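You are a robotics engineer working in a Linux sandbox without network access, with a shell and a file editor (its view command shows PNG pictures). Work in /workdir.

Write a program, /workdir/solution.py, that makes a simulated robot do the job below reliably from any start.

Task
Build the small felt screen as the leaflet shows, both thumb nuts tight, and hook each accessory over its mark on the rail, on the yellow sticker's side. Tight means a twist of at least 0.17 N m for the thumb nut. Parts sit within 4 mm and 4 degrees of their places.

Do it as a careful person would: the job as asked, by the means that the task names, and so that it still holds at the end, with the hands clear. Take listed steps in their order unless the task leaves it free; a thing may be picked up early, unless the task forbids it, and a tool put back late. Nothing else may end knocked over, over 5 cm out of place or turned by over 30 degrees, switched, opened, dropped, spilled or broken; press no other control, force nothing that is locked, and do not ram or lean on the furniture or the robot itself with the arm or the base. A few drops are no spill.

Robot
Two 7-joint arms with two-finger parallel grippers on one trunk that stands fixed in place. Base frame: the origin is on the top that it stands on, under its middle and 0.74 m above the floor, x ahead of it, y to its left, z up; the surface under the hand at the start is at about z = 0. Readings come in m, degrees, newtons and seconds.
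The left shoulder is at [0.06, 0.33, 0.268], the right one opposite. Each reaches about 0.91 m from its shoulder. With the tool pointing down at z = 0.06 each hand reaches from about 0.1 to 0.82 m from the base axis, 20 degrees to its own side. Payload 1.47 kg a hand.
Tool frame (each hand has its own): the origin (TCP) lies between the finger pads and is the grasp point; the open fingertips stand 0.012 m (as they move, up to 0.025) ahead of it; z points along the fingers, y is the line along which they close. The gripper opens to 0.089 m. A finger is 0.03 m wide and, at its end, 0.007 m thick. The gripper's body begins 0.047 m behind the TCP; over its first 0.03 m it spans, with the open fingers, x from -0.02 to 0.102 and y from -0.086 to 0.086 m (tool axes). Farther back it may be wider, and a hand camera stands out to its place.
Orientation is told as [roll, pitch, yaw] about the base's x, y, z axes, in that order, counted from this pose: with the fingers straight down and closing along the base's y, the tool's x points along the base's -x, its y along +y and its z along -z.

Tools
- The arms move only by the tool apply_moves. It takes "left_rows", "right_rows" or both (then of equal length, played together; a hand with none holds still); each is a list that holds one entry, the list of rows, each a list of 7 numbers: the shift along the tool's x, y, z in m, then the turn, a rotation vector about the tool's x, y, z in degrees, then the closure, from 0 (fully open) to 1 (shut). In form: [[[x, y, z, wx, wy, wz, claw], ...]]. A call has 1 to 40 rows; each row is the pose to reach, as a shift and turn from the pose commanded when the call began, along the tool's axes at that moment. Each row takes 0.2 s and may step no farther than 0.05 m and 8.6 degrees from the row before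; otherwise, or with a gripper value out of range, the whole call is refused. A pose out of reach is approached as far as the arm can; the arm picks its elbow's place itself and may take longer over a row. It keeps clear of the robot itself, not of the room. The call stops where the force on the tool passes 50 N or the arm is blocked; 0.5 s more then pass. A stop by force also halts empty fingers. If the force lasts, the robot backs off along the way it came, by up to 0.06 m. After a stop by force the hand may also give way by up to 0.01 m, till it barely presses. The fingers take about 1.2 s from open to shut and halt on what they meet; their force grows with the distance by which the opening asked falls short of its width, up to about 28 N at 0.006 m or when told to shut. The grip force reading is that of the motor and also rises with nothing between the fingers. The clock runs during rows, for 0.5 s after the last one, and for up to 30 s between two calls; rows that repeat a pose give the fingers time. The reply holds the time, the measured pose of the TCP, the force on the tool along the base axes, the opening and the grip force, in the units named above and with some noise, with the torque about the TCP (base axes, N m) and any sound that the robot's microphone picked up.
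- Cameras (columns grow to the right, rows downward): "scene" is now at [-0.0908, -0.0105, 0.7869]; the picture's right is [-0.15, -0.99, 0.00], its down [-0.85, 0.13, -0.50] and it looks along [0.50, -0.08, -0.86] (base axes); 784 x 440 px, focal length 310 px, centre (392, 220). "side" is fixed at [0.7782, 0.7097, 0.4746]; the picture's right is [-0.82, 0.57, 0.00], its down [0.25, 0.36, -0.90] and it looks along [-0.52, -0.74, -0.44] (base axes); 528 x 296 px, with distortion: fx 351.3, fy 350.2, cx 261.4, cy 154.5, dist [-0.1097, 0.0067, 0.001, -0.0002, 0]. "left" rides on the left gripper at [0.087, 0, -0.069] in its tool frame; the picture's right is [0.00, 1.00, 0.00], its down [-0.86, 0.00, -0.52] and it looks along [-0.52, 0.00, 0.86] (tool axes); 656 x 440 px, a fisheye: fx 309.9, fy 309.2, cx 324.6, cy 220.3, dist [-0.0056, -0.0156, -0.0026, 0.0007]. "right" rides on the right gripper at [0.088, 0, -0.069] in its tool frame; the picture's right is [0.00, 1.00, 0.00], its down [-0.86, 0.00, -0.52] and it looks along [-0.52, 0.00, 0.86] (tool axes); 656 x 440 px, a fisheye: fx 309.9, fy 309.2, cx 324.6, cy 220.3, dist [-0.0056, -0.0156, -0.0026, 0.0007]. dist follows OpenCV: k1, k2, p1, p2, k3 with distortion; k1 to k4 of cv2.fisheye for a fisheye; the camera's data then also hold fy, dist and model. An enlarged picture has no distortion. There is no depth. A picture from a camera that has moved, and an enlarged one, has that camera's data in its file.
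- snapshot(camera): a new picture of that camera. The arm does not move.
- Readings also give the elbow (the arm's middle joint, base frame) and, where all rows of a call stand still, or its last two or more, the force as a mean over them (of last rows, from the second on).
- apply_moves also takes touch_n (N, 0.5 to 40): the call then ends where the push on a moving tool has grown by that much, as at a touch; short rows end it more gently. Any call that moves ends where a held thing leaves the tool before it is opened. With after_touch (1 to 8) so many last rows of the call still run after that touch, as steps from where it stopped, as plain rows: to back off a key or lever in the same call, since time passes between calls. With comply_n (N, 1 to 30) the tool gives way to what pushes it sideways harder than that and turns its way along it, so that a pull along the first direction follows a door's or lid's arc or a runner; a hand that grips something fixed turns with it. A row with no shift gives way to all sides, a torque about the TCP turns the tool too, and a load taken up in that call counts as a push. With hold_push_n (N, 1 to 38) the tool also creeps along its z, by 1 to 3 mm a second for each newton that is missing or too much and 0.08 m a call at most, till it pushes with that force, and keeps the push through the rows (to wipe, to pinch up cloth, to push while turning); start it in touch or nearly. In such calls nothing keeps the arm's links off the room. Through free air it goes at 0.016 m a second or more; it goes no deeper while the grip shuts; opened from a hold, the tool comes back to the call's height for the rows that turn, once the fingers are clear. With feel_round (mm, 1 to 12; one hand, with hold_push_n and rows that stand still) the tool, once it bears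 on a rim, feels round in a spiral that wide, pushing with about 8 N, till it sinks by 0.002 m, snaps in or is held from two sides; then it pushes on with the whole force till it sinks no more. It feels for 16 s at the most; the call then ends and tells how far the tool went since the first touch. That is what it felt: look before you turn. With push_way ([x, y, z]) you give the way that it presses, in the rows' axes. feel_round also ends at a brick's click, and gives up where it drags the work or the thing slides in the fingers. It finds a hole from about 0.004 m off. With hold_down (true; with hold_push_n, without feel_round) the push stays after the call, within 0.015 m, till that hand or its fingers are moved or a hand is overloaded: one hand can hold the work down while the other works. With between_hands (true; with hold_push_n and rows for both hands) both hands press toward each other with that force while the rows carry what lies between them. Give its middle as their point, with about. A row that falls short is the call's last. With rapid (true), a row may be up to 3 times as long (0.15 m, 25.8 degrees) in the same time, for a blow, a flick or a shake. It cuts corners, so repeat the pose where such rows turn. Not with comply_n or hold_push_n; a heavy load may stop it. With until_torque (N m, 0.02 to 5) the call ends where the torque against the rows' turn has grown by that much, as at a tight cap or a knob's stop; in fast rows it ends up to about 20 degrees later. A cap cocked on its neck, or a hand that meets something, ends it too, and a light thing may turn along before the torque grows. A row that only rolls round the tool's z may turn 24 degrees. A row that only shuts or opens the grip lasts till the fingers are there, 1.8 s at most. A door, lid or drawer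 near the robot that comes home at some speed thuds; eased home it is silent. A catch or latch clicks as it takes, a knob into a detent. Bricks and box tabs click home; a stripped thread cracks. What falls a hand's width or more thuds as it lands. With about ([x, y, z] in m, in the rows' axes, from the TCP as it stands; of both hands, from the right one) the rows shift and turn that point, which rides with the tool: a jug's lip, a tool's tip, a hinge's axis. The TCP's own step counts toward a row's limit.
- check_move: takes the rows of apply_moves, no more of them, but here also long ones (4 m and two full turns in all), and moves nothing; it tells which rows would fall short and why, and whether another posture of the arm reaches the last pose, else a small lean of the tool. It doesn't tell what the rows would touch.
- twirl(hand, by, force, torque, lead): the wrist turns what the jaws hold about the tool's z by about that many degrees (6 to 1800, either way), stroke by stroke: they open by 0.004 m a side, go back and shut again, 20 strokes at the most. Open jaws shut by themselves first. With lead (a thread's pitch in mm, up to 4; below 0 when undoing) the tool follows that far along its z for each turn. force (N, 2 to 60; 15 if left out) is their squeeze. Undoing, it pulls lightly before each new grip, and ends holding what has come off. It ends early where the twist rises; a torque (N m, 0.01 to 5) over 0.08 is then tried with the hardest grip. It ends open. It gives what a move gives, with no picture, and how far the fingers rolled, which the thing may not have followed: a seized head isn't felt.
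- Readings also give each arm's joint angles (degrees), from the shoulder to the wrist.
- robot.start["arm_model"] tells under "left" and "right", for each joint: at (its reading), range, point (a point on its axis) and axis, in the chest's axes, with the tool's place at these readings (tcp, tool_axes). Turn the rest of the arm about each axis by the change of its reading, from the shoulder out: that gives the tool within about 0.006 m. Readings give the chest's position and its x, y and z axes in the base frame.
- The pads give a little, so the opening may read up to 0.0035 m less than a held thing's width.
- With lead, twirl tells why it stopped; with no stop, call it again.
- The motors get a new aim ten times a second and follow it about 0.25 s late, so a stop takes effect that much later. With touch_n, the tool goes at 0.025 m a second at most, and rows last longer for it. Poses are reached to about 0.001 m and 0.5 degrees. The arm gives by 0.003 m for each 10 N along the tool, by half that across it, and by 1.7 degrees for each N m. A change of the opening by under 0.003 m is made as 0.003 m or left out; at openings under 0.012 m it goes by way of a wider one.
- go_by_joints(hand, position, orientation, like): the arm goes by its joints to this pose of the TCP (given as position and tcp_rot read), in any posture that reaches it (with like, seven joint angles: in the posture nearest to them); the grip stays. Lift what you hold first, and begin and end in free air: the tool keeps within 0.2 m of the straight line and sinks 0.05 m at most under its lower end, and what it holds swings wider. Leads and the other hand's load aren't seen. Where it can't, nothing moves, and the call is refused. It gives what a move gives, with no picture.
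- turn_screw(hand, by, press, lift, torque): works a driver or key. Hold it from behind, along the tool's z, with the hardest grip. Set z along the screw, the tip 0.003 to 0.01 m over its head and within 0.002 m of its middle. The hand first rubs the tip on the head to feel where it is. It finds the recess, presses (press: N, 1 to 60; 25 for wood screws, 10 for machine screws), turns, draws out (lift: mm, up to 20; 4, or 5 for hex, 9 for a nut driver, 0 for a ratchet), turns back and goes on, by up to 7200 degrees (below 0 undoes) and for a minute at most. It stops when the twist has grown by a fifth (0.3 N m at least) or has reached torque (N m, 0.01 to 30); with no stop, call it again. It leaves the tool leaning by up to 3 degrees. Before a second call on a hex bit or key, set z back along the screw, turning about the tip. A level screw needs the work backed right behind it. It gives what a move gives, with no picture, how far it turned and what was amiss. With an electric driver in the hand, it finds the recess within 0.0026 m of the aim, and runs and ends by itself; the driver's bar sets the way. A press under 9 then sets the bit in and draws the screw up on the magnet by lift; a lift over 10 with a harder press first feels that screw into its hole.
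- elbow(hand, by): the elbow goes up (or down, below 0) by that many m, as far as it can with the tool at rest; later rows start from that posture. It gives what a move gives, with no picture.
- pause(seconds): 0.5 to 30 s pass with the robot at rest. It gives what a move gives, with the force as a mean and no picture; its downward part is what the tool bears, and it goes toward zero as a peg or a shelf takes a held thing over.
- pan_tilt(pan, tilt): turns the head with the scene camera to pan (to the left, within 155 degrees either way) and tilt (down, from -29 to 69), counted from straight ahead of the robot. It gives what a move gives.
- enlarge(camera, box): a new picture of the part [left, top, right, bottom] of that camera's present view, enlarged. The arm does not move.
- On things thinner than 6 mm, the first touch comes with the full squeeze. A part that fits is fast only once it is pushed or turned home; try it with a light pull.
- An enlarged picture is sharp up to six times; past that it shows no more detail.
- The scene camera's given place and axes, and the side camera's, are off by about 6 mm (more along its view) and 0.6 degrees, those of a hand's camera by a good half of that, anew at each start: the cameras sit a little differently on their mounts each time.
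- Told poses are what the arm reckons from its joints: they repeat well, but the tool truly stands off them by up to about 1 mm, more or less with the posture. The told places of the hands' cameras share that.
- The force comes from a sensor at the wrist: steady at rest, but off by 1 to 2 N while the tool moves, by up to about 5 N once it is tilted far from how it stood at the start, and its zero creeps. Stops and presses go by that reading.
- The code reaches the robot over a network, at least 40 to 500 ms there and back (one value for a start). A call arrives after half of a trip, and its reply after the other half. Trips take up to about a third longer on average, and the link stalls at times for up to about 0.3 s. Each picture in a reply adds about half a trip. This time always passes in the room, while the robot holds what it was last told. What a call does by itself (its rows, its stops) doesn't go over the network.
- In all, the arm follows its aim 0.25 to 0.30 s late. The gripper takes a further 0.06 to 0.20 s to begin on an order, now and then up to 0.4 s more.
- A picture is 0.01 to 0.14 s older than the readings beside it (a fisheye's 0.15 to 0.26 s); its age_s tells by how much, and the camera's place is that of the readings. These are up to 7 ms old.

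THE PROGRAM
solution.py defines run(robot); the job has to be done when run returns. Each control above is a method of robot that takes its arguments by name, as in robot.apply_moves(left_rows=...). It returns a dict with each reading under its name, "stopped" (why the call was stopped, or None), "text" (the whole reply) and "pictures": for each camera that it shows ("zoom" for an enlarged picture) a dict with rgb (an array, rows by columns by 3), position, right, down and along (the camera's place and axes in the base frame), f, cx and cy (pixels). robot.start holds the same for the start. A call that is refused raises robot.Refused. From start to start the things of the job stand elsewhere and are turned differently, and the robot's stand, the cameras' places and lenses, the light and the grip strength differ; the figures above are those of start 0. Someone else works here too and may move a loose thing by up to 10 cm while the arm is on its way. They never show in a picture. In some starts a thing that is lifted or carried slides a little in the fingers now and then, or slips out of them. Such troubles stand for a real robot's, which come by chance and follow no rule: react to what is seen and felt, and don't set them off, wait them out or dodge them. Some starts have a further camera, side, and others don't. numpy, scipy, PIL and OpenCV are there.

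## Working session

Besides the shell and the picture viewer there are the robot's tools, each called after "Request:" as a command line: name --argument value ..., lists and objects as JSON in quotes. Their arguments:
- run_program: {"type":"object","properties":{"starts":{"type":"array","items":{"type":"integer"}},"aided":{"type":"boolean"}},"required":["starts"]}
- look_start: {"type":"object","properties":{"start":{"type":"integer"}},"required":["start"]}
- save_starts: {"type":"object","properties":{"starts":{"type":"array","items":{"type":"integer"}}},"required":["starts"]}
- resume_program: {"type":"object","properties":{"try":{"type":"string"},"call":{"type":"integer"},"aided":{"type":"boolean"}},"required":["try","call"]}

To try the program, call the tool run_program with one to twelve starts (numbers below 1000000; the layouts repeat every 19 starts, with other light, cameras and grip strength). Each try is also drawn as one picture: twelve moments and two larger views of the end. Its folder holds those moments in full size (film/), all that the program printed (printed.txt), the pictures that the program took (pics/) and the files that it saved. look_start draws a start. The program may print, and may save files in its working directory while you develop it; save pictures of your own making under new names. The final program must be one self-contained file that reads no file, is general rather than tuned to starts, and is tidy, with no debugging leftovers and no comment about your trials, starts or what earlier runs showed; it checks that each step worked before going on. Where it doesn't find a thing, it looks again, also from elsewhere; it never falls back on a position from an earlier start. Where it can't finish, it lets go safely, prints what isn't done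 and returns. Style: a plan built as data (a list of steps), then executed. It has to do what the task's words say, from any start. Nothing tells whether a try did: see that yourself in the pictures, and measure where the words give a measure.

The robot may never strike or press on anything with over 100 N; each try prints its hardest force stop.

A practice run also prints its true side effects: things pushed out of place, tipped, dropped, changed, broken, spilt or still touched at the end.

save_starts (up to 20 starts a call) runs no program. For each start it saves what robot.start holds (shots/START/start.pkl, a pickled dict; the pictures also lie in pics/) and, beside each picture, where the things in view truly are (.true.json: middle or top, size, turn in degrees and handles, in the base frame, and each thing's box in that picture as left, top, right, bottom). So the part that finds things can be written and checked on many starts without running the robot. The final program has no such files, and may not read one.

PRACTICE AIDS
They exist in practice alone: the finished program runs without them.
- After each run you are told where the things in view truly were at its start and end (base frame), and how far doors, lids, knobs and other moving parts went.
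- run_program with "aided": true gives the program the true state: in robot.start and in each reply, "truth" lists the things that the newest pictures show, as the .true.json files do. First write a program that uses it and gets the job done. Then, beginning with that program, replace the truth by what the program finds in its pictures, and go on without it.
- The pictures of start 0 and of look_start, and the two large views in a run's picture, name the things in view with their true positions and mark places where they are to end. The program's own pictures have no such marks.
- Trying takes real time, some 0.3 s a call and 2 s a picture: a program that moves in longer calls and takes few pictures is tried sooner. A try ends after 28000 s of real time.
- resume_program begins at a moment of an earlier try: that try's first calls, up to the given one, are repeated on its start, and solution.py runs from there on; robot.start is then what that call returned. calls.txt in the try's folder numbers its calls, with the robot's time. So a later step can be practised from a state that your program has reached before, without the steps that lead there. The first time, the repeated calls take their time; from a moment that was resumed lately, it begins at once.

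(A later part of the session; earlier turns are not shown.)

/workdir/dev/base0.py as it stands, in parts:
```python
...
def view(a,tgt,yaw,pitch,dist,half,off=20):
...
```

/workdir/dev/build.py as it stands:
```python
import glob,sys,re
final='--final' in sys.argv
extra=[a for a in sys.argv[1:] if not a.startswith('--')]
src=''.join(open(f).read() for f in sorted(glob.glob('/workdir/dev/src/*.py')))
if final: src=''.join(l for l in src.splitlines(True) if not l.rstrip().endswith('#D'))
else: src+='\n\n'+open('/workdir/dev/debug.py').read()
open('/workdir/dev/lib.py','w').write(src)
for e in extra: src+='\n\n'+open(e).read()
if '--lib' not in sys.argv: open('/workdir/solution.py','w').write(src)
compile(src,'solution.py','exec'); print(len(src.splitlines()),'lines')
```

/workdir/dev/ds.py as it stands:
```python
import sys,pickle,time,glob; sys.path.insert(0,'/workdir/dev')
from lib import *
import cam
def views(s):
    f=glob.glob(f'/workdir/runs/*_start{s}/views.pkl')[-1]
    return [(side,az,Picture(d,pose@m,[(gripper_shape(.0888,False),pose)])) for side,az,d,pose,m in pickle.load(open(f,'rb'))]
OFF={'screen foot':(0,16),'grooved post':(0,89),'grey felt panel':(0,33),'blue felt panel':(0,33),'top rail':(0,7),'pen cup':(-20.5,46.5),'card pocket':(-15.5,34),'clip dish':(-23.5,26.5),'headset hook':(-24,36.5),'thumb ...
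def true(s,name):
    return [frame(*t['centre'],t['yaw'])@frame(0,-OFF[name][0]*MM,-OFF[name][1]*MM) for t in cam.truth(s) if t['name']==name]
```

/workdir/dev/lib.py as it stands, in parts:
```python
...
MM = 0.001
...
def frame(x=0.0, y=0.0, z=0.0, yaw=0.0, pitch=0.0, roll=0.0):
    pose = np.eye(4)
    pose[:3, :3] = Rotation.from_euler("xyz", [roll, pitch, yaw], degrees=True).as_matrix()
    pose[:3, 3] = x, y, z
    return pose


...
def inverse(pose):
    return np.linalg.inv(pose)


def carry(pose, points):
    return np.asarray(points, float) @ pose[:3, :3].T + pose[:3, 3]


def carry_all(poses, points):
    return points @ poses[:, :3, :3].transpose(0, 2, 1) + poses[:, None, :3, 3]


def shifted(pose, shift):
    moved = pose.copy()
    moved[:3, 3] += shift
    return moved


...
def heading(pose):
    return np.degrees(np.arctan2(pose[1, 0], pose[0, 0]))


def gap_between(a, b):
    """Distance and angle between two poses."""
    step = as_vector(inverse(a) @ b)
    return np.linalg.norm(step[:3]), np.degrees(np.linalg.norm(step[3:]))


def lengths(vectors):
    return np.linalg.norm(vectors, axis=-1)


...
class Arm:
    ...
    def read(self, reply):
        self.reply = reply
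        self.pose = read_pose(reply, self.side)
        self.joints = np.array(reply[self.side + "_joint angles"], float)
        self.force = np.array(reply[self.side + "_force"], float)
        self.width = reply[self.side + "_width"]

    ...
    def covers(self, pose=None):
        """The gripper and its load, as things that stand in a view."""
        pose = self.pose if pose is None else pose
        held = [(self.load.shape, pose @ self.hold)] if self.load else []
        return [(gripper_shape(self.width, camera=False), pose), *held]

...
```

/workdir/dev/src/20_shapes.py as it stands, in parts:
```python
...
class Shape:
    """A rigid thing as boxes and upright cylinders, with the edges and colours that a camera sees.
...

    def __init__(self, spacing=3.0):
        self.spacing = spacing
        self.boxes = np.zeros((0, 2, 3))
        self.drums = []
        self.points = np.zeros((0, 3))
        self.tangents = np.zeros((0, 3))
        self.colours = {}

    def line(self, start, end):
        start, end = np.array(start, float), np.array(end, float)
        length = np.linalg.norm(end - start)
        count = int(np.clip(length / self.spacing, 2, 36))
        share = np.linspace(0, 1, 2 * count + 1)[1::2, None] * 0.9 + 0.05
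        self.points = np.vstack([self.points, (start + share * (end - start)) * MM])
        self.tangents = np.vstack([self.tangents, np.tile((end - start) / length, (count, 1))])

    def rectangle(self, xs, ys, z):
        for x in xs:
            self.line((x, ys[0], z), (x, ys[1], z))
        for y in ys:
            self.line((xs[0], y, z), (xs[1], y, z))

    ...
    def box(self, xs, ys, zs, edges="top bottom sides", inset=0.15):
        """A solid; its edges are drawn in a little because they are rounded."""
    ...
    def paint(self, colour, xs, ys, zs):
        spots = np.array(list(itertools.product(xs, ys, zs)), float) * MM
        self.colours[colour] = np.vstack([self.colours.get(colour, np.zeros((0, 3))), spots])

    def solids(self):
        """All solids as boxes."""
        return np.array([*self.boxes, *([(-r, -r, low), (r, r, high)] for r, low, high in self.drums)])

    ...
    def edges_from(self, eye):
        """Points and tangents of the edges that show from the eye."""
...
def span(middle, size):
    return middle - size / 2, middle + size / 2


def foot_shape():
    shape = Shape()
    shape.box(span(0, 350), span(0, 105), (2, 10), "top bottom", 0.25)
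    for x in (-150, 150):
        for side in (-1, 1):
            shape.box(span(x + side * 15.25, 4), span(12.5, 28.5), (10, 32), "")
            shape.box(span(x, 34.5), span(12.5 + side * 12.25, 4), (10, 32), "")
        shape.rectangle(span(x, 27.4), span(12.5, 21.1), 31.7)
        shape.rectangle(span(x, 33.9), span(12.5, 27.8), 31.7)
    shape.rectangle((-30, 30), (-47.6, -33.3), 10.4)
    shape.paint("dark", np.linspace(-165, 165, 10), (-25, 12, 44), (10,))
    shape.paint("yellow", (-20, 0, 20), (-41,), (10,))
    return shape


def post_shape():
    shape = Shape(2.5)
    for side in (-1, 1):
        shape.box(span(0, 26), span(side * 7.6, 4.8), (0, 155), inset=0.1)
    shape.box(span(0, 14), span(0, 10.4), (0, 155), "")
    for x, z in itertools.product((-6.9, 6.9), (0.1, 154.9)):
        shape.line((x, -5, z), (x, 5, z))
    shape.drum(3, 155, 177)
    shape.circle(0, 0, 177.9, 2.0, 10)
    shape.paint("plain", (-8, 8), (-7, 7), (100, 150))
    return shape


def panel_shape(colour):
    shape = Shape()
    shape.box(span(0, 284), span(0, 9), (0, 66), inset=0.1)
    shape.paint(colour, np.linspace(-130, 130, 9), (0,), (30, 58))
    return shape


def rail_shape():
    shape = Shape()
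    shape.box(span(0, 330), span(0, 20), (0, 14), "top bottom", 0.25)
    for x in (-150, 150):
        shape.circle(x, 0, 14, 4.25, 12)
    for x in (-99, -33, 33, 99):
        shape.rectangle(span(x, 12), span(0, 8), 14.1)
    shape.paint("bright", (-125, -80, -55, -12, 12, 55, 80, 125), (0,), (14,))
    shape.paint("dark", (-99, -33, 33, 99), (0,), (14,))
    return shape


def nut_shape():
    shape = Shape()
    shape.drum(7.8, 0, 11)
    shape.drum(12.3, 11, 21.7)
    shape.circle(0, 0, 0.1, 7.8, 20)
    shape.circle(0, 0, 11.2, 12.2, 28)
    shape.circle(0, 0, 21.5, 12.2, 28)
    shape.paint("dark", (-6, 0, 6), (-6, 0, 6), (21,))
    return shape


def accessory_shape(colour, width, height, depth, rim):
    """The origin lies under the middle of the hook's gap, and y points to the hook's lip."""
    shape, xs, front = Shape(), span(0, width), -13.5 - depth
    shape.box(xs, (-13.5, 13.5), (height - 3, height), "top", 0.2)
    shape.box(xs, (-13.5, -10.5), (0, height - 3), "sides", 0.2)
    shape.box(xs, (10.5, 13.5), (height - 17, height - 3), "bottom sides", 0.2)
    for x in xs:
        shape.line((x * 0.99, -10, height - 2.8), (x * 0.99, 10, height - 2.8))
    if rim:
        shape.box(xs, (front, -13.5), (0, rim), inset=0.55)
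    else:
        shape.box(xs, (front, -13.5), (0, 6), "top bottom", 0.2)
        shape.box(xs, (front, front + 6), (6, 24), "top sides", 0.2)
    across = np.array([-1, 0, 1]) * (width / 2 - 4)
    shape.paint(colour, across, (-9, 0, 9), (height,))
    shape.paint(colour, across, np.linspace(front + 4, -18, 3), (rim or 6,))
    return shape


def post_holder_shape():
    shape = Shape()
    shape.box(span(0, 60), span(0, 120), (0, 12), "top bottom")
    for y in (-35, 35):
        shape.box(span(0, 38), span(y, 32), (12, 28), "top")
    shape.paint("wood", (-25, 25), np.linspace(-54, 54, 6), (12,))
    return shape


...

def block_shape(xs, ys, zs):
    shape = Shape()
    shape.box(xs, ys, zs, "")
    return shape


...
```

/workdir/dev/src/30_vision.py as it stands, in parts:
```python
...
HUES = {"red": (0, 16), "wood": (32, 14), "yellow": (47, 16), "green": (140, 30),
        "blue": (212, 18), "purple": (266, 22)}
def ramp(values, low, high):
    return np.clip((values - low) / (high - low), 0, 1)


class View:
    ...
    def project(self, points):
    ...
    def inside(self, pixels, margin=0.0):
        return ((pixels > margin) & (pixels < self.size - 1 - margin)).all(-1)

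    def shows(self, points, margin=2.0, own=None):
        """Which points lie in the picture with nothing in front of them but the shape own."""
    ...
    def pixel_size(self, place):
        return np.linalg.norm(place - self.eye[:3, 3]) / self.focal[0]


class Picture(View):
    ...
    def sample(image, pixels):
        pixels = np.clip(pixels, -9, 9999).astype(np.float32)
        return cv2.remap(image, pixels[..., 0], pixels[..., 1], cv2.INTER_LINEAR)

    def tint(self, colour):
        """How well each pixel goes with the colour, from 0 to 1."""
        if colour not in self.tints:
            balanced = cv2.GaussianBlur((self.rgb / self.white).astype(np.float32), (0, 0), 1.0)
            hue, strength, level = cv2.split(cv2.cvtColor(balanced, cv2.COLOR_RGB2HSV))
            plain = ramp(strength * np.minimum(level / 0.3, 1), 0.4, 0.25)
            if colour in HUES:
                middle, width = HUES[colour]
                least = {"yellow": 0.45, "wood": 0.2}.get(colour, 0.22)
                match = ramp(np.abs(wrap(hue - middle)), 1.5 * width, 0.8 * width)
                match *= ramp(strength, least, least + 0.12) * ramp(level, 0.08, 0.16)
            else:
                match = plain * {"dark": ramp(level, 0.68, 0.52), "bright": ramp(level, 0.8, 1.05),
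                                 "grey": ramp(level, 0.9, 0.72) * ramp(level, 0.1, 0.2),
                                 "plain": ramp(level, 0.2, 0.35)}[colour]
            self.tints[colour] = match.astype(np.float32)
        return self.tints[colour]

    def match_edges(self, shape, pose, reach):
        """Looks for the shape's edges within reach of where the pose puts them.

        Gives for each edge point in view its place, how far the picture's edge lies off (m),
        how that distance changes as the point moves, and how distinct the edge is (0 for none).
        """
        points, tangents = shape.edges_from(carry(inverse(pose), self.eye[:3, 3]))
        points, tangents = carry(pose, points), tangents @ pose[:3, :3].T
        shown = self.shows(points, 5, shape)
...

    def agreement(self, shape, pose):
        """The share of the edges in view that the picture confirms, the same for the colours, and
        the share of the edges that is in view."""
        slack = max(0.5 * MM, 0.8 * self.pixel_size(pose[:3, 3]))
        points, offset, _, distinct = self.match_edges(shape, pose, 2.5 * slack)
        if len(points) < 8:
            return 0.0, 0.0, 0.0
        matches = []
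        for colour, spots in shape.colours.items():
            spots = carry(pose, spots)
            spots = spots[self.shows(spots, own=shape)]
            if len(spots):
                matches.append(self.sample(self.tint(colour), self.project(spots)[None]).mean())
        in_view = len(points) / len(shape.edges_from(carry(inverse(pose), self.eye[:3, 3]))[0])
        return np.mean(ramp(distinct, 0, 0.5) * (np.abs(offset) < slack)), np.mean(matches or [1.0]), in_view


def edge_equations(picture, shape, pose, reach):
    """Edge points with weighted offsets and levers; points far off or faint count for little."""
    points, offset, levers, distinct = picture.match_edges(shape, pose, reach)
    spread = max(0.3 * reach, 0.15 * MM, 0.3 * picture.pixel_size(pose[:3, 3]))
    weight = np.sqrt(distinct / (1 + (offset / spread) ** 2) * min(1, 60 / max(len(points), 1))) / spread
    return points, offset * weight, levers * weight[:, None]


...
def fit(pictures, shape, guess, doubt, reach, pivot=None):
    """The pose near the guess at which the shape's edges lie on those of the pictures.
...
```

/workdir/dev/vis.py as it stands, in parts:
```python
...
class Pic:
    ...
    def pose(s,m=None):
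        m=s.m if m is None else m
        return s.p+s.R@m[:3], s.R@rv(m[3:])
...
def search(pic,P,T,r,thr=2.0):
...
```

View /workdir/dev/t.png

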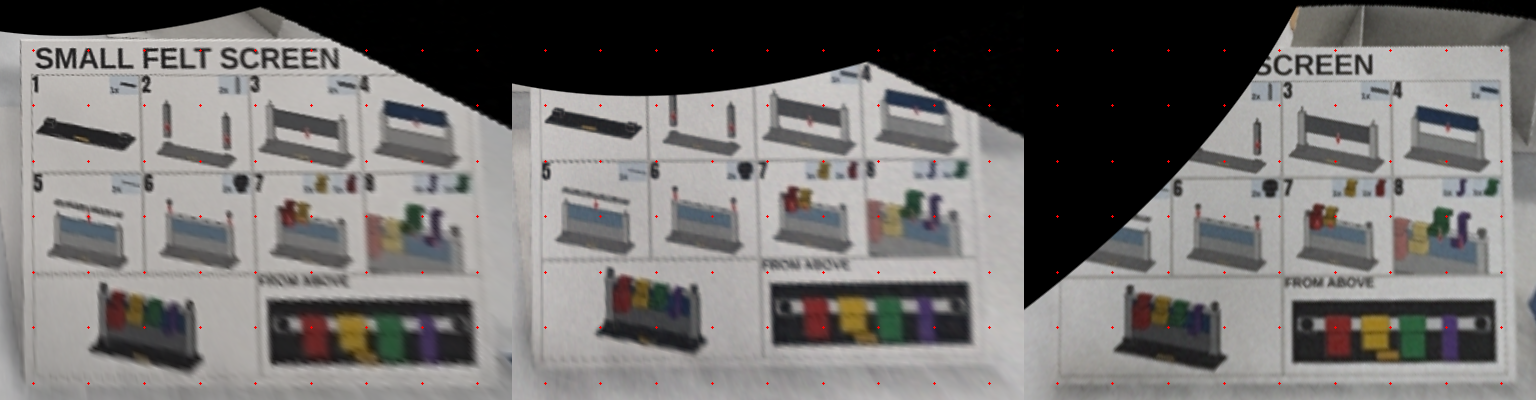

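```bash
cd /workdir; python3 - <<'E'
p='dev/src/20_shapes.py'; s=open(p).read()
s=s.replace('''        self.colours = {}
''','''        self.spots = []
''')
s=s.replace('''        spots = np.array(list(itertools.product(xs, ys, zs)), float) * MM
        self.colours[colour] = np.vstack([self.colours.get(colour, np.zeros((0, 3))), spots])
''','''        self.spots += [(colour, np.array(spot) * MM) for spot in itertools.product(xs, ys, zs)]

    def include(self, other, pose):
        """Adds another shape; its solids only if it isn't turned."""
        self.points = np.vstack([self.points, carry(pose, other.points)])
        self.tangents = np.vstack([self.tangents, other.tangents @ pose[:3, :3].T])
        self.spots += [(colour, carry(pose, spot)) for colour, spot in other.spots]
        if len(other.boxes):
            self.boxes = np.vstack([self.boxes, other.solids() + pose[:3, 3]])
''')
s=s.replace('''    shape.paint("dark", np.linspace(-165, 165, 10), (-25, 12, 44), (10,))
    shape.paint("yellow", (-20, 0, 20), (-41,), (10,))
''','''    shape.paint("yellow", (0, -22, 22), (-40.5,), (10,))
    shape.paint("dark", (-165, 165, -110, 110, -50, 50), (44, -40), (10,))
''')
s=s.replace('''    shape.paint("plain", (-8, 8), (-7, 7), (100, 150))
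''','''    shape.paint("plain", (0, -9, 9), (-7, 7), (150,))
''')
s=s.replace('''    shape.paint(colour, np.linspace(-130, 130, 9), (0,), (30, 58))''','''    shape.paint(colour, (0, -132, 132, -90, 90, -45, 45), (0,), (63, 35))''')
s=s.replace('''    shape.paint("bright", (-125, -80, -55, -12, 12, 55, 80, 125), (0,), (14,))
    shape.paint("dark", (-99, -33, 33, 99), (0,), (14,))
''','''    shape.paint("dark", (33, -99, 99, -33), (0,), (14,))
    shape.paint("light", (-125, -66, 0, 66, 125), (0,), (14,))
''')
s=s.replace('''    shape.paint("dark", (-6, 0, 6), (-6, 0, 6), (21,))''','''    shape.paint("dark", (0, -6, 6), (0, -6, 6), (21,))''')
s=s.replace('''    across = np.array([-1, 0, 1]) * (width / 2 - 4)
    shape.paint(colour, across, (-9, 0, 9), (height,))
    shape.paint(colour, across, np.linspace(front + 4, -18, 3), (rim or 6,))
''','''    across = (4 - width / 2, width / 2 - 4)
    shape.paint(colour, (0,), (0,), (height,))
    shape.paint(colour, across, (front + 4, -18), (rim or 6,))
    shape.paint(colour, across, (9, -9), (height,))
    shape.paint(colour, across, (front + 4, -15), (4,))
''')
a=s.index('def post_holder_shape'); b=s.index('def block_shape')
s=s[:a]+'''def post_holder_shape(posts=()):
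    shape = Shape()
    shape.box(span(0, 60), span(0, 120), (0, 12), "top bottom")
    for y in (-35, 35):
        shape.box(span(0, 40), span(y, 34), (12, 28), "top")
    shape.paint("wood", (0,), (0,), (12,))
    shape.paint("wood", (-25, 25), (-54, 54, 0), (12,))
    for y in posts:
        shape.include(post_shape(), frame(0, y * MM, 12 * MM))
    return shape


def leaflet_shape():
    """The leaning sheet with its printed frames, on the steps of a solid wedge; y runs to its back."""
    shape, sheet = Shape(), Shape()
    sheet.rectangle((10, 192), (18, 75), 0)
    sheet.rectangle((-197, 0, 197), (10, 275), 0)
    sheet.rectangle((-197, 197), (98, 187), 0)
    for colour, x in (("green", 120), ("red", 52), ("yellow", 86), ("purple", 155)):
        sheet.paint(colour, (x,), (42,), (0,))
    sheet.paint("dark", (22, 180), (28,), (0,))
    sheet.paint("light", (-180, -20), (30, 80), (0,))
    shape.include(sheet, frame(0, -97.5 * MM, 0, roll=62))
    for low in range(0, 265, 22):
        shape.box(span(0, 420), (-96.5 + (low + 22) * 0.53, 96.5), (low, low + 22), "")
    return shape


'''+s[b:]
open(p,'w').write(s)
p='dev/src/30_vision.py'; s=open(p).read()
s=s.replace('''"bright": ramp(level, 0.8, 1.05),''','''"light": ramp(level, 0.45, 0.7),''')
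s=s.replace('''        matches = []
        for colour, spots in shape.colours.items():
            spots = carry(pose, spots)
            spots = spots[self.shows(spots, own=shape)]
            if len(spots):
                matches.append(self.sample(self.tint(colour), self.project(spots)[None]).mean())
''','''        spots = carry(pose, [spot for _, spot in shape.spots])
        matches = [self.colour_at(shape.spots[index][0], spots[index])
                   for index in np.flatnonzero(self.shows(spots, own=shape))]
''')
s=s.replace('''    def match_edges(self''','''    def look_up(self, image, pixels, *layer):
        """The image's values at the pixels, and a half for those outside."""
        cells = np.clip(np.rint(pixels), 0, self.size - 1).astype(int)
        return np.where(self.inside(pixels), image[(*layer, cells[..., 1], cells[..., 0])], 0.5)

    def colour_at(self, colour, points):
        return self.look_up(self.tint(colour), self.project(points))

    def edge_layers(self, slack):
        """For eight directions, how clearly an edge runs that way within slack pixels."""
        across, down = (cv2.Sobel(self.tones, cv2.CV_32F, *way) / 8 for way in ((1, 0), (0, 1)))
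        noise = max(np.percentile(lengths(across), 40), 0.25)
        disc = cv2.getStructuringElement(cv2.MORPH_ELLIPSE, (2 * int(slack) + 1,) * 2)
        layers = []
        for angle in np.arange(8) * np.pi / 8:
            change = lengths(down * np.cos(angle) - across * np.sin(angle))
            change -= 1.2 * lengths(across * np.cos(angle) + down * np.sin(angle))
            layer = cv2.dilate(np.sqrt(ramp(change, 1.5 * noise, 5 * noise + 4)), disc)
            layers.append(cv2.GaussianBlur(layer, (0, 0), 0.4 * slack + 0.3))
        return np.array(layers)

    def match_edges(self''')
s=s.replace('''def edge_equations(''','''def search(picture, shape, guess, distance, angle, count=4):
    """The few poses that look most like the shape, among those that lie as the guess does but are
    shifted over the table by up to distance and turned about the vertical by up to angle."""
    anchor = carry(guess, shape.spots[0][1])
    pixel = picture.pixel_size(anchor)
    step = np.clip(distance / 12, 1 * MM, 3.5 * MM)
    ticks = np.arange(-distance, distance + step / 2, step)
    places = anchor + np.stack(np.meshgrid(ticks, ticks, [0.0]), -1).reshape(-1, 3)
    places = places[picture.colour_at(shape.spots[0][0], places) > 0.3]
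    if distance > 0.05:
        places = places[picture.shows(places, own=shape) & (places[:, 0] > 0.02)]
    radius = lengths((carry(guess, shape.points) - anchor)[:, :2]).max()
    turns = np.linspace(-angle, angle, 2 * int(np.radians(angle) * radius / step / 1.3) + 1)
    turned = np.array([frame(yaw=turn) @ shifted(guess, -anchor) for turn in turns])
    place, turn = np.indices((len(places), len(turns))).reshape(2, -1)
    misses = np.zeros(len(place))
    for index, (colour, spot) in enumerate(shape.spots[1:]):
        misses += 1 - picture.colour_at(colour, places[place] + carry_all(turned, spot[None])[turn, 0])
        keep = np.argsort(misses, kind="stable")[:max(12000, len(misses) // 2)]
        keep = keep[misses[keep] < 1.2 + 0.3 * index]
        place, turn, misses = place[keep], turn[keep], misses[keep]
    poses = turned[turn[:20000]]
    poses[:, :3, 3] += places[place[:20000]]
    if not len(poses):
        return []
    ratings = rate_edges(picture, shape, poses, max(0.7 * step / pixel, 1)) - 0.5 * misses[:20000] / len(shape.spots)
    corners, best = carry_all(poses, shape.corners()[[0, -1]]), []
    while len(best) < count and ratings.max() > 0:
        best.append(poses[ratings.argmax()])
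        ratings[lengths(corners - corners[ratings.argmax()]).max(1) < 3.5 * step] = 0
    return best


def rate_edges(picture, shape, poses, slack):
    """How well the picture's edges go with the shape at each of many poses."""
    layers, ratings = picture.edge_layers(slack), np.zeros(len(poses))
    eyes = np.einsum("nji,nj->ni", poses[:, :3, :3], picture.eye[:3, 3] - poses[:, :3, 3])
    _, groups = np.unique(np.rint(4 * eyes / lengths(eyes)[:, None]), axis=0, return_inverse=True)
    for group in range(groups.max() + 1):
        members = np.flatnonzero(groups == group)
        points, tangents = shape.edges_from(eyes[members].mean(0))
        points = points[::len(points) // 90 + 1]
        tangents = tangents[::len(tangents) // 90 + 1]
        pixels = picture.project(carry_all(poses[members], points))
        way = picture.project(carry_all(poses[members], points + 1e-4 * tangents)) - pixels
        direction = np.rint(np.arctan2(way[..., 1], way[..., 0]) * 8 / np.pi).astype(int) % 8
        ratings[members] = picture.look_up(layers, pixels, direction).mean(1)
    return ratings


def edge_equations(''')
open(p,'w').write(s)
E
python3 dev/build.py --lib
cat > dev/t4.py <<'E'
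from ds import *
ACC={'pen cup':('red',46,93,41,75),'card pocket':('yellow',50,68,31,40),'clip dish':('green',48,53,47,20),'headset hook':('purple',26,73,48,0)}
SH={'leaflet':(leaflet_shape(),0,180,360),'screen foot':(foot_shape(),0,180,360),'post holder':(post_holder_shape((-35,35)),0,90,180),'blue felt panel':(panel_shape('blue'),.012,90,180),'grey felt panel':(panel_shape('grey'),.012,90,180),'top rail':(rail_shape(),0,180,180),**{k:(accessory_shape(*v),0,180,360) for k,v in ACC.items()},'thumb nut':(nut_shape(),0,0,1e-3)}
names=sys.argv[2:] or SH
for s in eval(sys.argv[1]):
    V=views(s)
    for name in names:
        sh,z,ang,sym=SH[name]; res=[]; t0=time.time()
        for side,az,p in V:
            if az!=-10: continue
            if name!='leaflet': p.covers=p.covers[:1]+[(SH['leaflet'][0],true(s,'leaflet')[0])]
            for g in search(p,sh,frame(.42,-.1,z),.7,ang,6 if name=='thumb nut' else 3):
                f=fit([p],sh,g,(5,5,3,.3,.3,4),4*MM); a=p.agreement(sh,f)
                T=min(true(s,name),key=lambda T:gap_between(T,f)[0])
                res.append((a[0]*a[1]*min(1,a[2]/.7),side[0],gap_between(T,f)[0]*1e3,(heading(f)-heading(T)+sym/2)%sym-sym/2,a))
        res.sort(reverse=True)
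        good=[r for r in res if r[2]<20 and abs(r[3])<10]; bad=[r for r in res if r not in good]
        fm=lambda r:'%.2f%s %.0fmm %.0f° (%.2f %.2f %.2f)'%(*r[:4],*r[4])
        print(s,name[:10].ljust(10),'%.1fs'%(time.time()-t0),'OK ' if res and res[0] in good else 'BAD',fm(good[0]) if good else '-','|',fm(bad[0]) if bad else '')
E
cd dev; python3 t4.py '(19,20,23)'
```

```text
807 lines
19 leaflet    0.6s OK  0.55l 5mm -0° (0.55 1.00 1.00) | 
19 screen foo 0.5s OK  0.79l 3mm -1° (0.79 1.00 0.95) | 
19 post holde 0.4s OK  0.44r 6mm -0° (0.49 0.89 0.86) | 0.24r 153mm -20° (0.26 0.91 1.00)
19 blue felt  0.5s OK  0.87l 3mm -0° (0.87 1.00 1.00) | 0.55r 28mm 0° (0.59 0.93 1.00)
19 grey felt  1.7s OK  0.60l 3mm -0° (0.62 0.97 1.00) | 0.59l 186mm 86° (0.59 1.00 0.73)
19 top rail   1.4s OK  0.72r 8mm -0° (0.72 1.00 1.00) | 0.09l 613mm 86° (0.14 0.67 0.75)
19 pen cup    0.4s OK  0.57r 16mm -1° (0.67 0.85 1.00) | 0.39r 10mm -13° (0.63 0.62 1.00)
19 card pocke 0.0s BAD - | 
19 clip dish  0.4s BAD 0.65l 6mm 0° (0.66 0.99 1.00) | 0.80r 45mm -90° (0.80 1.00 1.00)
19 headset ho 0.4s OK  0.91l 2mm 0° (0.91 1.00 1.00) | 0.42l 40mm -178° (0.46 0.90 1.00)
19 thumb nut  0.7s OK  0.86l 9mm 0° (0.86 1.00 1.00) | 0.61l 170mm -0° (0.61 1.00 1.00)
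20 leaflet    0.4s OK  0.46r 8mm -1° (0.46 1.00 0.89) | 
20 screen foo 0.5s OK  0.80r 4mm 1° (0.80 1.00 0.71) | 
20 post holde 0.6s BAD - | 0.22r 7mm -34° (0.27 0.82 1.00)
20 blue felt  0.4s OK  0.58r 5mm -0° (0.58 1.00 1.00) | 
20 grey felt  2.1s OK  0.64r 5mm -0° (0.64 1.00 1.00) | 0.50r 1118mm 67° (0.59 0.85 1.00)
20 top rail   2.6s OK  0.89r 4mm 0° (0.89 1.00 1.00) | 0.13r 830mm -89° (0.24 0.56 0.80)
20 pen cup    0.4s OK  0.91r 3mm 5° (0.91 1.00 1.00) | 0.41r 8mm -11° (0.53 0.77 1.00)
20 card pocke 0.4s OK  0.42l 6mm 1° (0.63 0.67 1.00) | 0.40l 23mm -173° (0.47 0.85 1.00)
20 clip dish  0.4s OK  0.80l 12mm 3° (0.87 0.92 1.00) | 0.32l 798mm -42° (0.66 0.48 1.00)
20 headset ho 0.2s OK  0.65l 7mm -1° (0.67 0.98 1.00) | 0.54l 6mm 87° (0.78 0.69 1.00)
20 thumb nut  0.9s OK  0.53r 3mm 0° (0.53 1.00 1.00) | 0.48r 243mm 0° (0.48 1.00 1.00)
23 leaflet    0.6s OK  0.60l 3mm -0° (0.60 1.00 0.91) | 
23 screen foo 0.3s OK  0.63l 8mm 0° (0.71 1.00 0.63) | 
23 post holde 0.4s OK  0.34r 5mm -1° (0.38 0.90 0.86) | 0.22r 146mm 28° (0.25 0.85 1.00)
23 blue felt  0.4s OK  0.77r 5mm -0° (0.82 0.94 1.00) | 0.74r 20mm -0° (0.80 0.93 1.00)
23 grey felt  1.5s OK  0.60l 7mm 0° (0.61 0.98 1.00) | 0.53l 477mm 40° (0.64 0.83 1.00)
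23 top rail   1.6s BAD - | 0.17r 612mm 65° (0.36 0.62 0.54)
23 pen cup    0.4s OK  0.91l 5mm 1° (0.92 1.00 1.00) | 0.44l 32mm 163° (0.49 0.90 1.00)
23 card pocke 0.4s OK  0.72l 5mm 1° (0.72 1.00 1.00) | 0.47l 24mm 89° (0.63 0.74 1.00)
23 clip dish  0.4s OK  0.94l 8mm -2° (0.94 1.00 1.00) | 0.39r 42mm -168° (0.59 0.67 1.00)
23 headset ho 0.4s OK  0.70l 4mm 1° (0.73 0.96 1.00) | 0.29l 45mm 167° (0.31 0.91 1.00)
23 thumb nut  0.7s OK  0.81l 8mm 0° (0.81 1.00 1.00) | 0.55r 225mm -0° (0.55 1.00 1.00)
```

```bash
cd /workdir; python3 - <<'E'
p='dev/src/30_vision.py'; s=open(p).read()
a=s.index('    def agreement('); b=s.index('def search(')
s=s[:a]+'''    def spill(self, shape, pose):
        """How much of the shape's own colour there is just outside its outline."""
        mask = np.zeros(self.size[::-1], np.uint8)
        for pixels in self.project(carry(pose, shape.corners())).reshape(-1, 8, 2):
            cv2.fillConvexPoly(mask, cv2.convexHull(np.clip(pixels, -9999, 9999).astype(np.int32)), 1)
        away = cv2.distanceTransform(1 - mask, cv2.DIST_L2, 3) * self.pixel_size(pose[:3, 3])
        ring = self.tint(shape.colour)[(away > 2.5 * MM) & (away < 8 * MM)]
        return ring.mean() if len(ring) else 0.0

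    def agreement(self, shape, pose):
        """How well the picture confirms the shape at this pose by edges and colours, from 0 to 1,
        and the share of the shape's edges that is in view."""
        slack = max(0.5 * MM, 0.8 * self.pixel_size(pose[:3, 3]))
        points, offset, _, distinct = self.match_edges(shape, pose, 2.5 * slack)
        if len(points) < 8:
            return 0.0, 0.0
        rating = np.mean(ramp(distinct, 0, 0.5) * (np.abs(offset) < slack))
        spots = carry(pose, [spot for _, spot in shape.spots])
        rating *= np.mean([self.colour_at(shape.spots[index][0], spots[index])
                           for index in np.flatnonzero(self.shows(spots, own=shape))] or [1.0])
        if shape.colour:
            rating *= (1 - self.spill(shape, pose)) ** 2
        return rating, len(points) / len(shape.edges_from(carry(inverse(pose), self.eye[:3, 3]))[0])


'''+s[b:]
open(p,'w').write(s)
p='dev/src/20_shapes.py'; s=open(p).read()
s=s.replace('''    def __init__(self, spacing=3.0):
        self.spacing = spacing
''','''    def __init__(self, colour=None):
        self.colour = colour
''').replace("length / self.spacing","length / 3").replace("shape = Shape(2.5)","shape = Shape()")
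s=s.replace('''def foot_shape():
    shape = Shape()''','''def foot_shape():
    shape = Shape("dark")''').replace('''def panel_shape(colour):
    shape = Shape()''','''def panel_shape(colour):
    shape = Shape(colour if colour in HUES else None)''').replace('''def nut_shape():
    shape = Shape()''','''def nut_shape():
    shape = Shape("dark")''').replace("shape, xs, front = Shape(), span","shape, xs, front = Shape(colour), span")
open(p,'w').write(s)
E
python3 dev/build.py --lib
cat > dev/t4.py <<'E'
from ds import *
ACC={'pen cup':('red',46,93,41,75),'card pocket':('yellow',50,68,31,40),'clip dish':('green',48,53,47,20),'headset hook':('purple',26,73,48,0)}
SH={'leaflet':(leaflet_shape(),0,180,360),'screen foot':(foot_shape(),0,180,360),'post holder':(post_holder_shape((-35,35)),0,90,180),'blue felt panel':(panel_shape('blue'),.012,90,180),'grey felt panel':(panel_shape('grey'),.012,90,180),'top rail':(rail_shape(),0,180,180),**{k:(accessory_shape(*v),0,180,360) for k,v in ACC.items()},'thumb nut':(nut_shape(),0,0,1e-3)}
names=sys.argv[2:] or SH
for s in eval(sys.argv[1]):
    V=views(s); line=''; t0=time.time()
    for name in names:
        sh,z,ang,sym=SH[name]; res=[]
        for k,(side,az,p) in enumerate(V):
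            if name!='leaflet': p.covers=p.covers[:1]+[(SH['leaflet'][0],true(s,'leaflet')[0])]
            if name=='grey felt panel': p.covers+=[(SH['blue felt panel'][0],true(s,'blue felt panel')[0])]
            for g in search(p,sh,frame(.42,-.1,z),.7,ang,5 if name=='thumb nut' else 2):
                f=fit([p],sh,g,(5,5,3,.3,.3,4),4*MM); a=p.agreement(sh,f)
                res.append((a[0]*min(1,a[1]/.7),k,f))
        def same(a,b): return gap_between(a,b)[0]<.022 and abs((heading(a)-heading(b)+sym/2)%sym-sym/2)<12
        sup=[(sum(max([r[0]**2 for r in res if r[1]==k and same(r[2],f)]+[0]) for k in range(6)),r,f) for r,_,f in res]
        sup.sort(key=lambda x:x[:2],reverse=True)
        out=[]
        for T in true(s,name)[:2 if name=='thumb nut' else 1]:
            g=[x for x in sup if same(T,x[2])]; out.append('%.2f/%.0f'%(g[0][0],gap_between(T,g[0][2])[0]*1e3) if g else 'NONE')
        bad=[x for x in sup if not any(same(T,x[2]) for T in true(s,name))]
        line+=' %s %s(%.2f)'%(name.split()[0 if 'felt' in name else -1][:4],','.join(out),bad[0][0] if bad else 0)
    print(s,'%.0fs'%(time.time()-t0),line,flush=True)
E
cd dev; export OMP_NUM_THREADS=1; python3 t4.py 'range(19,24)' > o1 & python3 t4.py 'range(24,29)' > o2; wait; cat o1 o2
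```

```text
818 lines
19 22s  leaf 1.97/4(0.00) foot 1.87/1(0.00) hold 0.48/7(0.04) blue 0.75/6(0.00) grey 0.55/3(1.08) rail 2.37/1(0.05) cup 1.31/3(0.04) pock 0.41/2(0.04) dish 2.11/3(1.07) hook 2.48/2(0.21) nut 2.56/14,2.32/9(0.21)
20 25s  leaf 0.62/8(0.00) foot 1.21/4(0.00) hold 0.19/2(0.06) blue 0.42/4(0.00) grey 0.81/5(0.22) rail 1.37/4(0.07) cup 1.89/3(0.05) pock 0.64/6(0.12) dish 1.98/12(0.03) hook 1.06/7(0.21) nut 1.94/8,1.15/9(0.18)
21 24s  leaf 1.55/3(0.00) foot 1.66/2(0.00) hold 0.72/3(0.24) blue 0.98/4(0.00) grey NONE(0.33) rail 0.51/3(0.10) cup 1.21/4(0.25) pock 2.20/13(0.16) dish 1.53/2(0.04) hook 2.25/4(0.17) nut 2.98/7,1.23/8(0.19)
22 21s  leaf 1.72/11(0.00) foot 1.21/7(0.00) hold 0.27/8(0.15) blue 1.09/9(0.00) grey 1.63/7(0.21) rail 2.35/6(0.02) cup 2.86/9(0.20) pock 1.74/8(0.14) dish 1.36/5(0.09) hook 3.73/8(0.23) nut 2.17/4,1.92/8(0.12)
23 22s  leaf 1.45/3(0.00) foot 0.57/9(0.00) hold 0.25/4(0.05) blue 1.02/20(0.00) grey 0.61/9(0.24) rail 0.81/6(0.12) cup 1.82/5(0.98) pock 0.96/5(0.08) dish 2.56/10(0.13) hook 2.29/5(0.16) nut 3.38/10,2.60/9(0.79)
24 21s  leaf 1.63/5(0.00) foot 2.27/5(0.00) hold (0.55) blue 0.66/8(0.00) grey 0.81/8(0.27) rail 2.93/5(0.02) cup 1.18/4(0.06) pock 1.14/2(0.06) dish 1.19/4(0.30) hook 2.48/3(0.15) nut 2.69/9,2.05/7(0.08)
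25 23s  leaf 1.65/5(1.65) foot 1.01/9(0.00) hold 0.39/10(0.06) blue 0.98/8(0.06) grey NONE(0.68) rail 1.43/9(0.06) cup 2.36/15(2.36) pock 1.38/18(0.74) dish 1.05/8(0.12) hook 3.56/7(0.42) nut 1.92/7,3.48/12(0.07)
26 21s  leaf 1.77/4(0.00) foot 1.82/4(0.00) hold 0.88/1(0.12) blue 0.71/6(0.01) grey 0.92/6(0.76) rail 2.41/5(0.03) cup 2.03/7(0.09) pock 0.87/6(0.04) dish 2.56/6(0.03) hook 1.63/12(0.00) nut 3.57/8,1.80/3(0.26)
27 24s  leaf 1.62/13(1.01) foot 0.75/6(0.00) hold (1.11) blue 1.14/6(0.00) grey 1.21/6(0.15) rail 1.64/6(0.06) cup 0.93/7(0.15) pock 1.66/7(0.09) dish 1.86/7(0.37) hook 2.16/8(0.07) nut 1.89/8,1.37/10(0.70)
28 24s  leaf 1.65/12(0.00) foot 1.40/7(0.00) hold (0.34) blue 0.34/6(0.05) grey 0.44/6(0.48) rail 0.98/4(0.07) cup 0.98/6(0.05) pock 1.52/4(0.08) dish 2.10/4(0.07) hook 3.02/5(0.11) nut 1.31/6,1.77/6(0.03)
```

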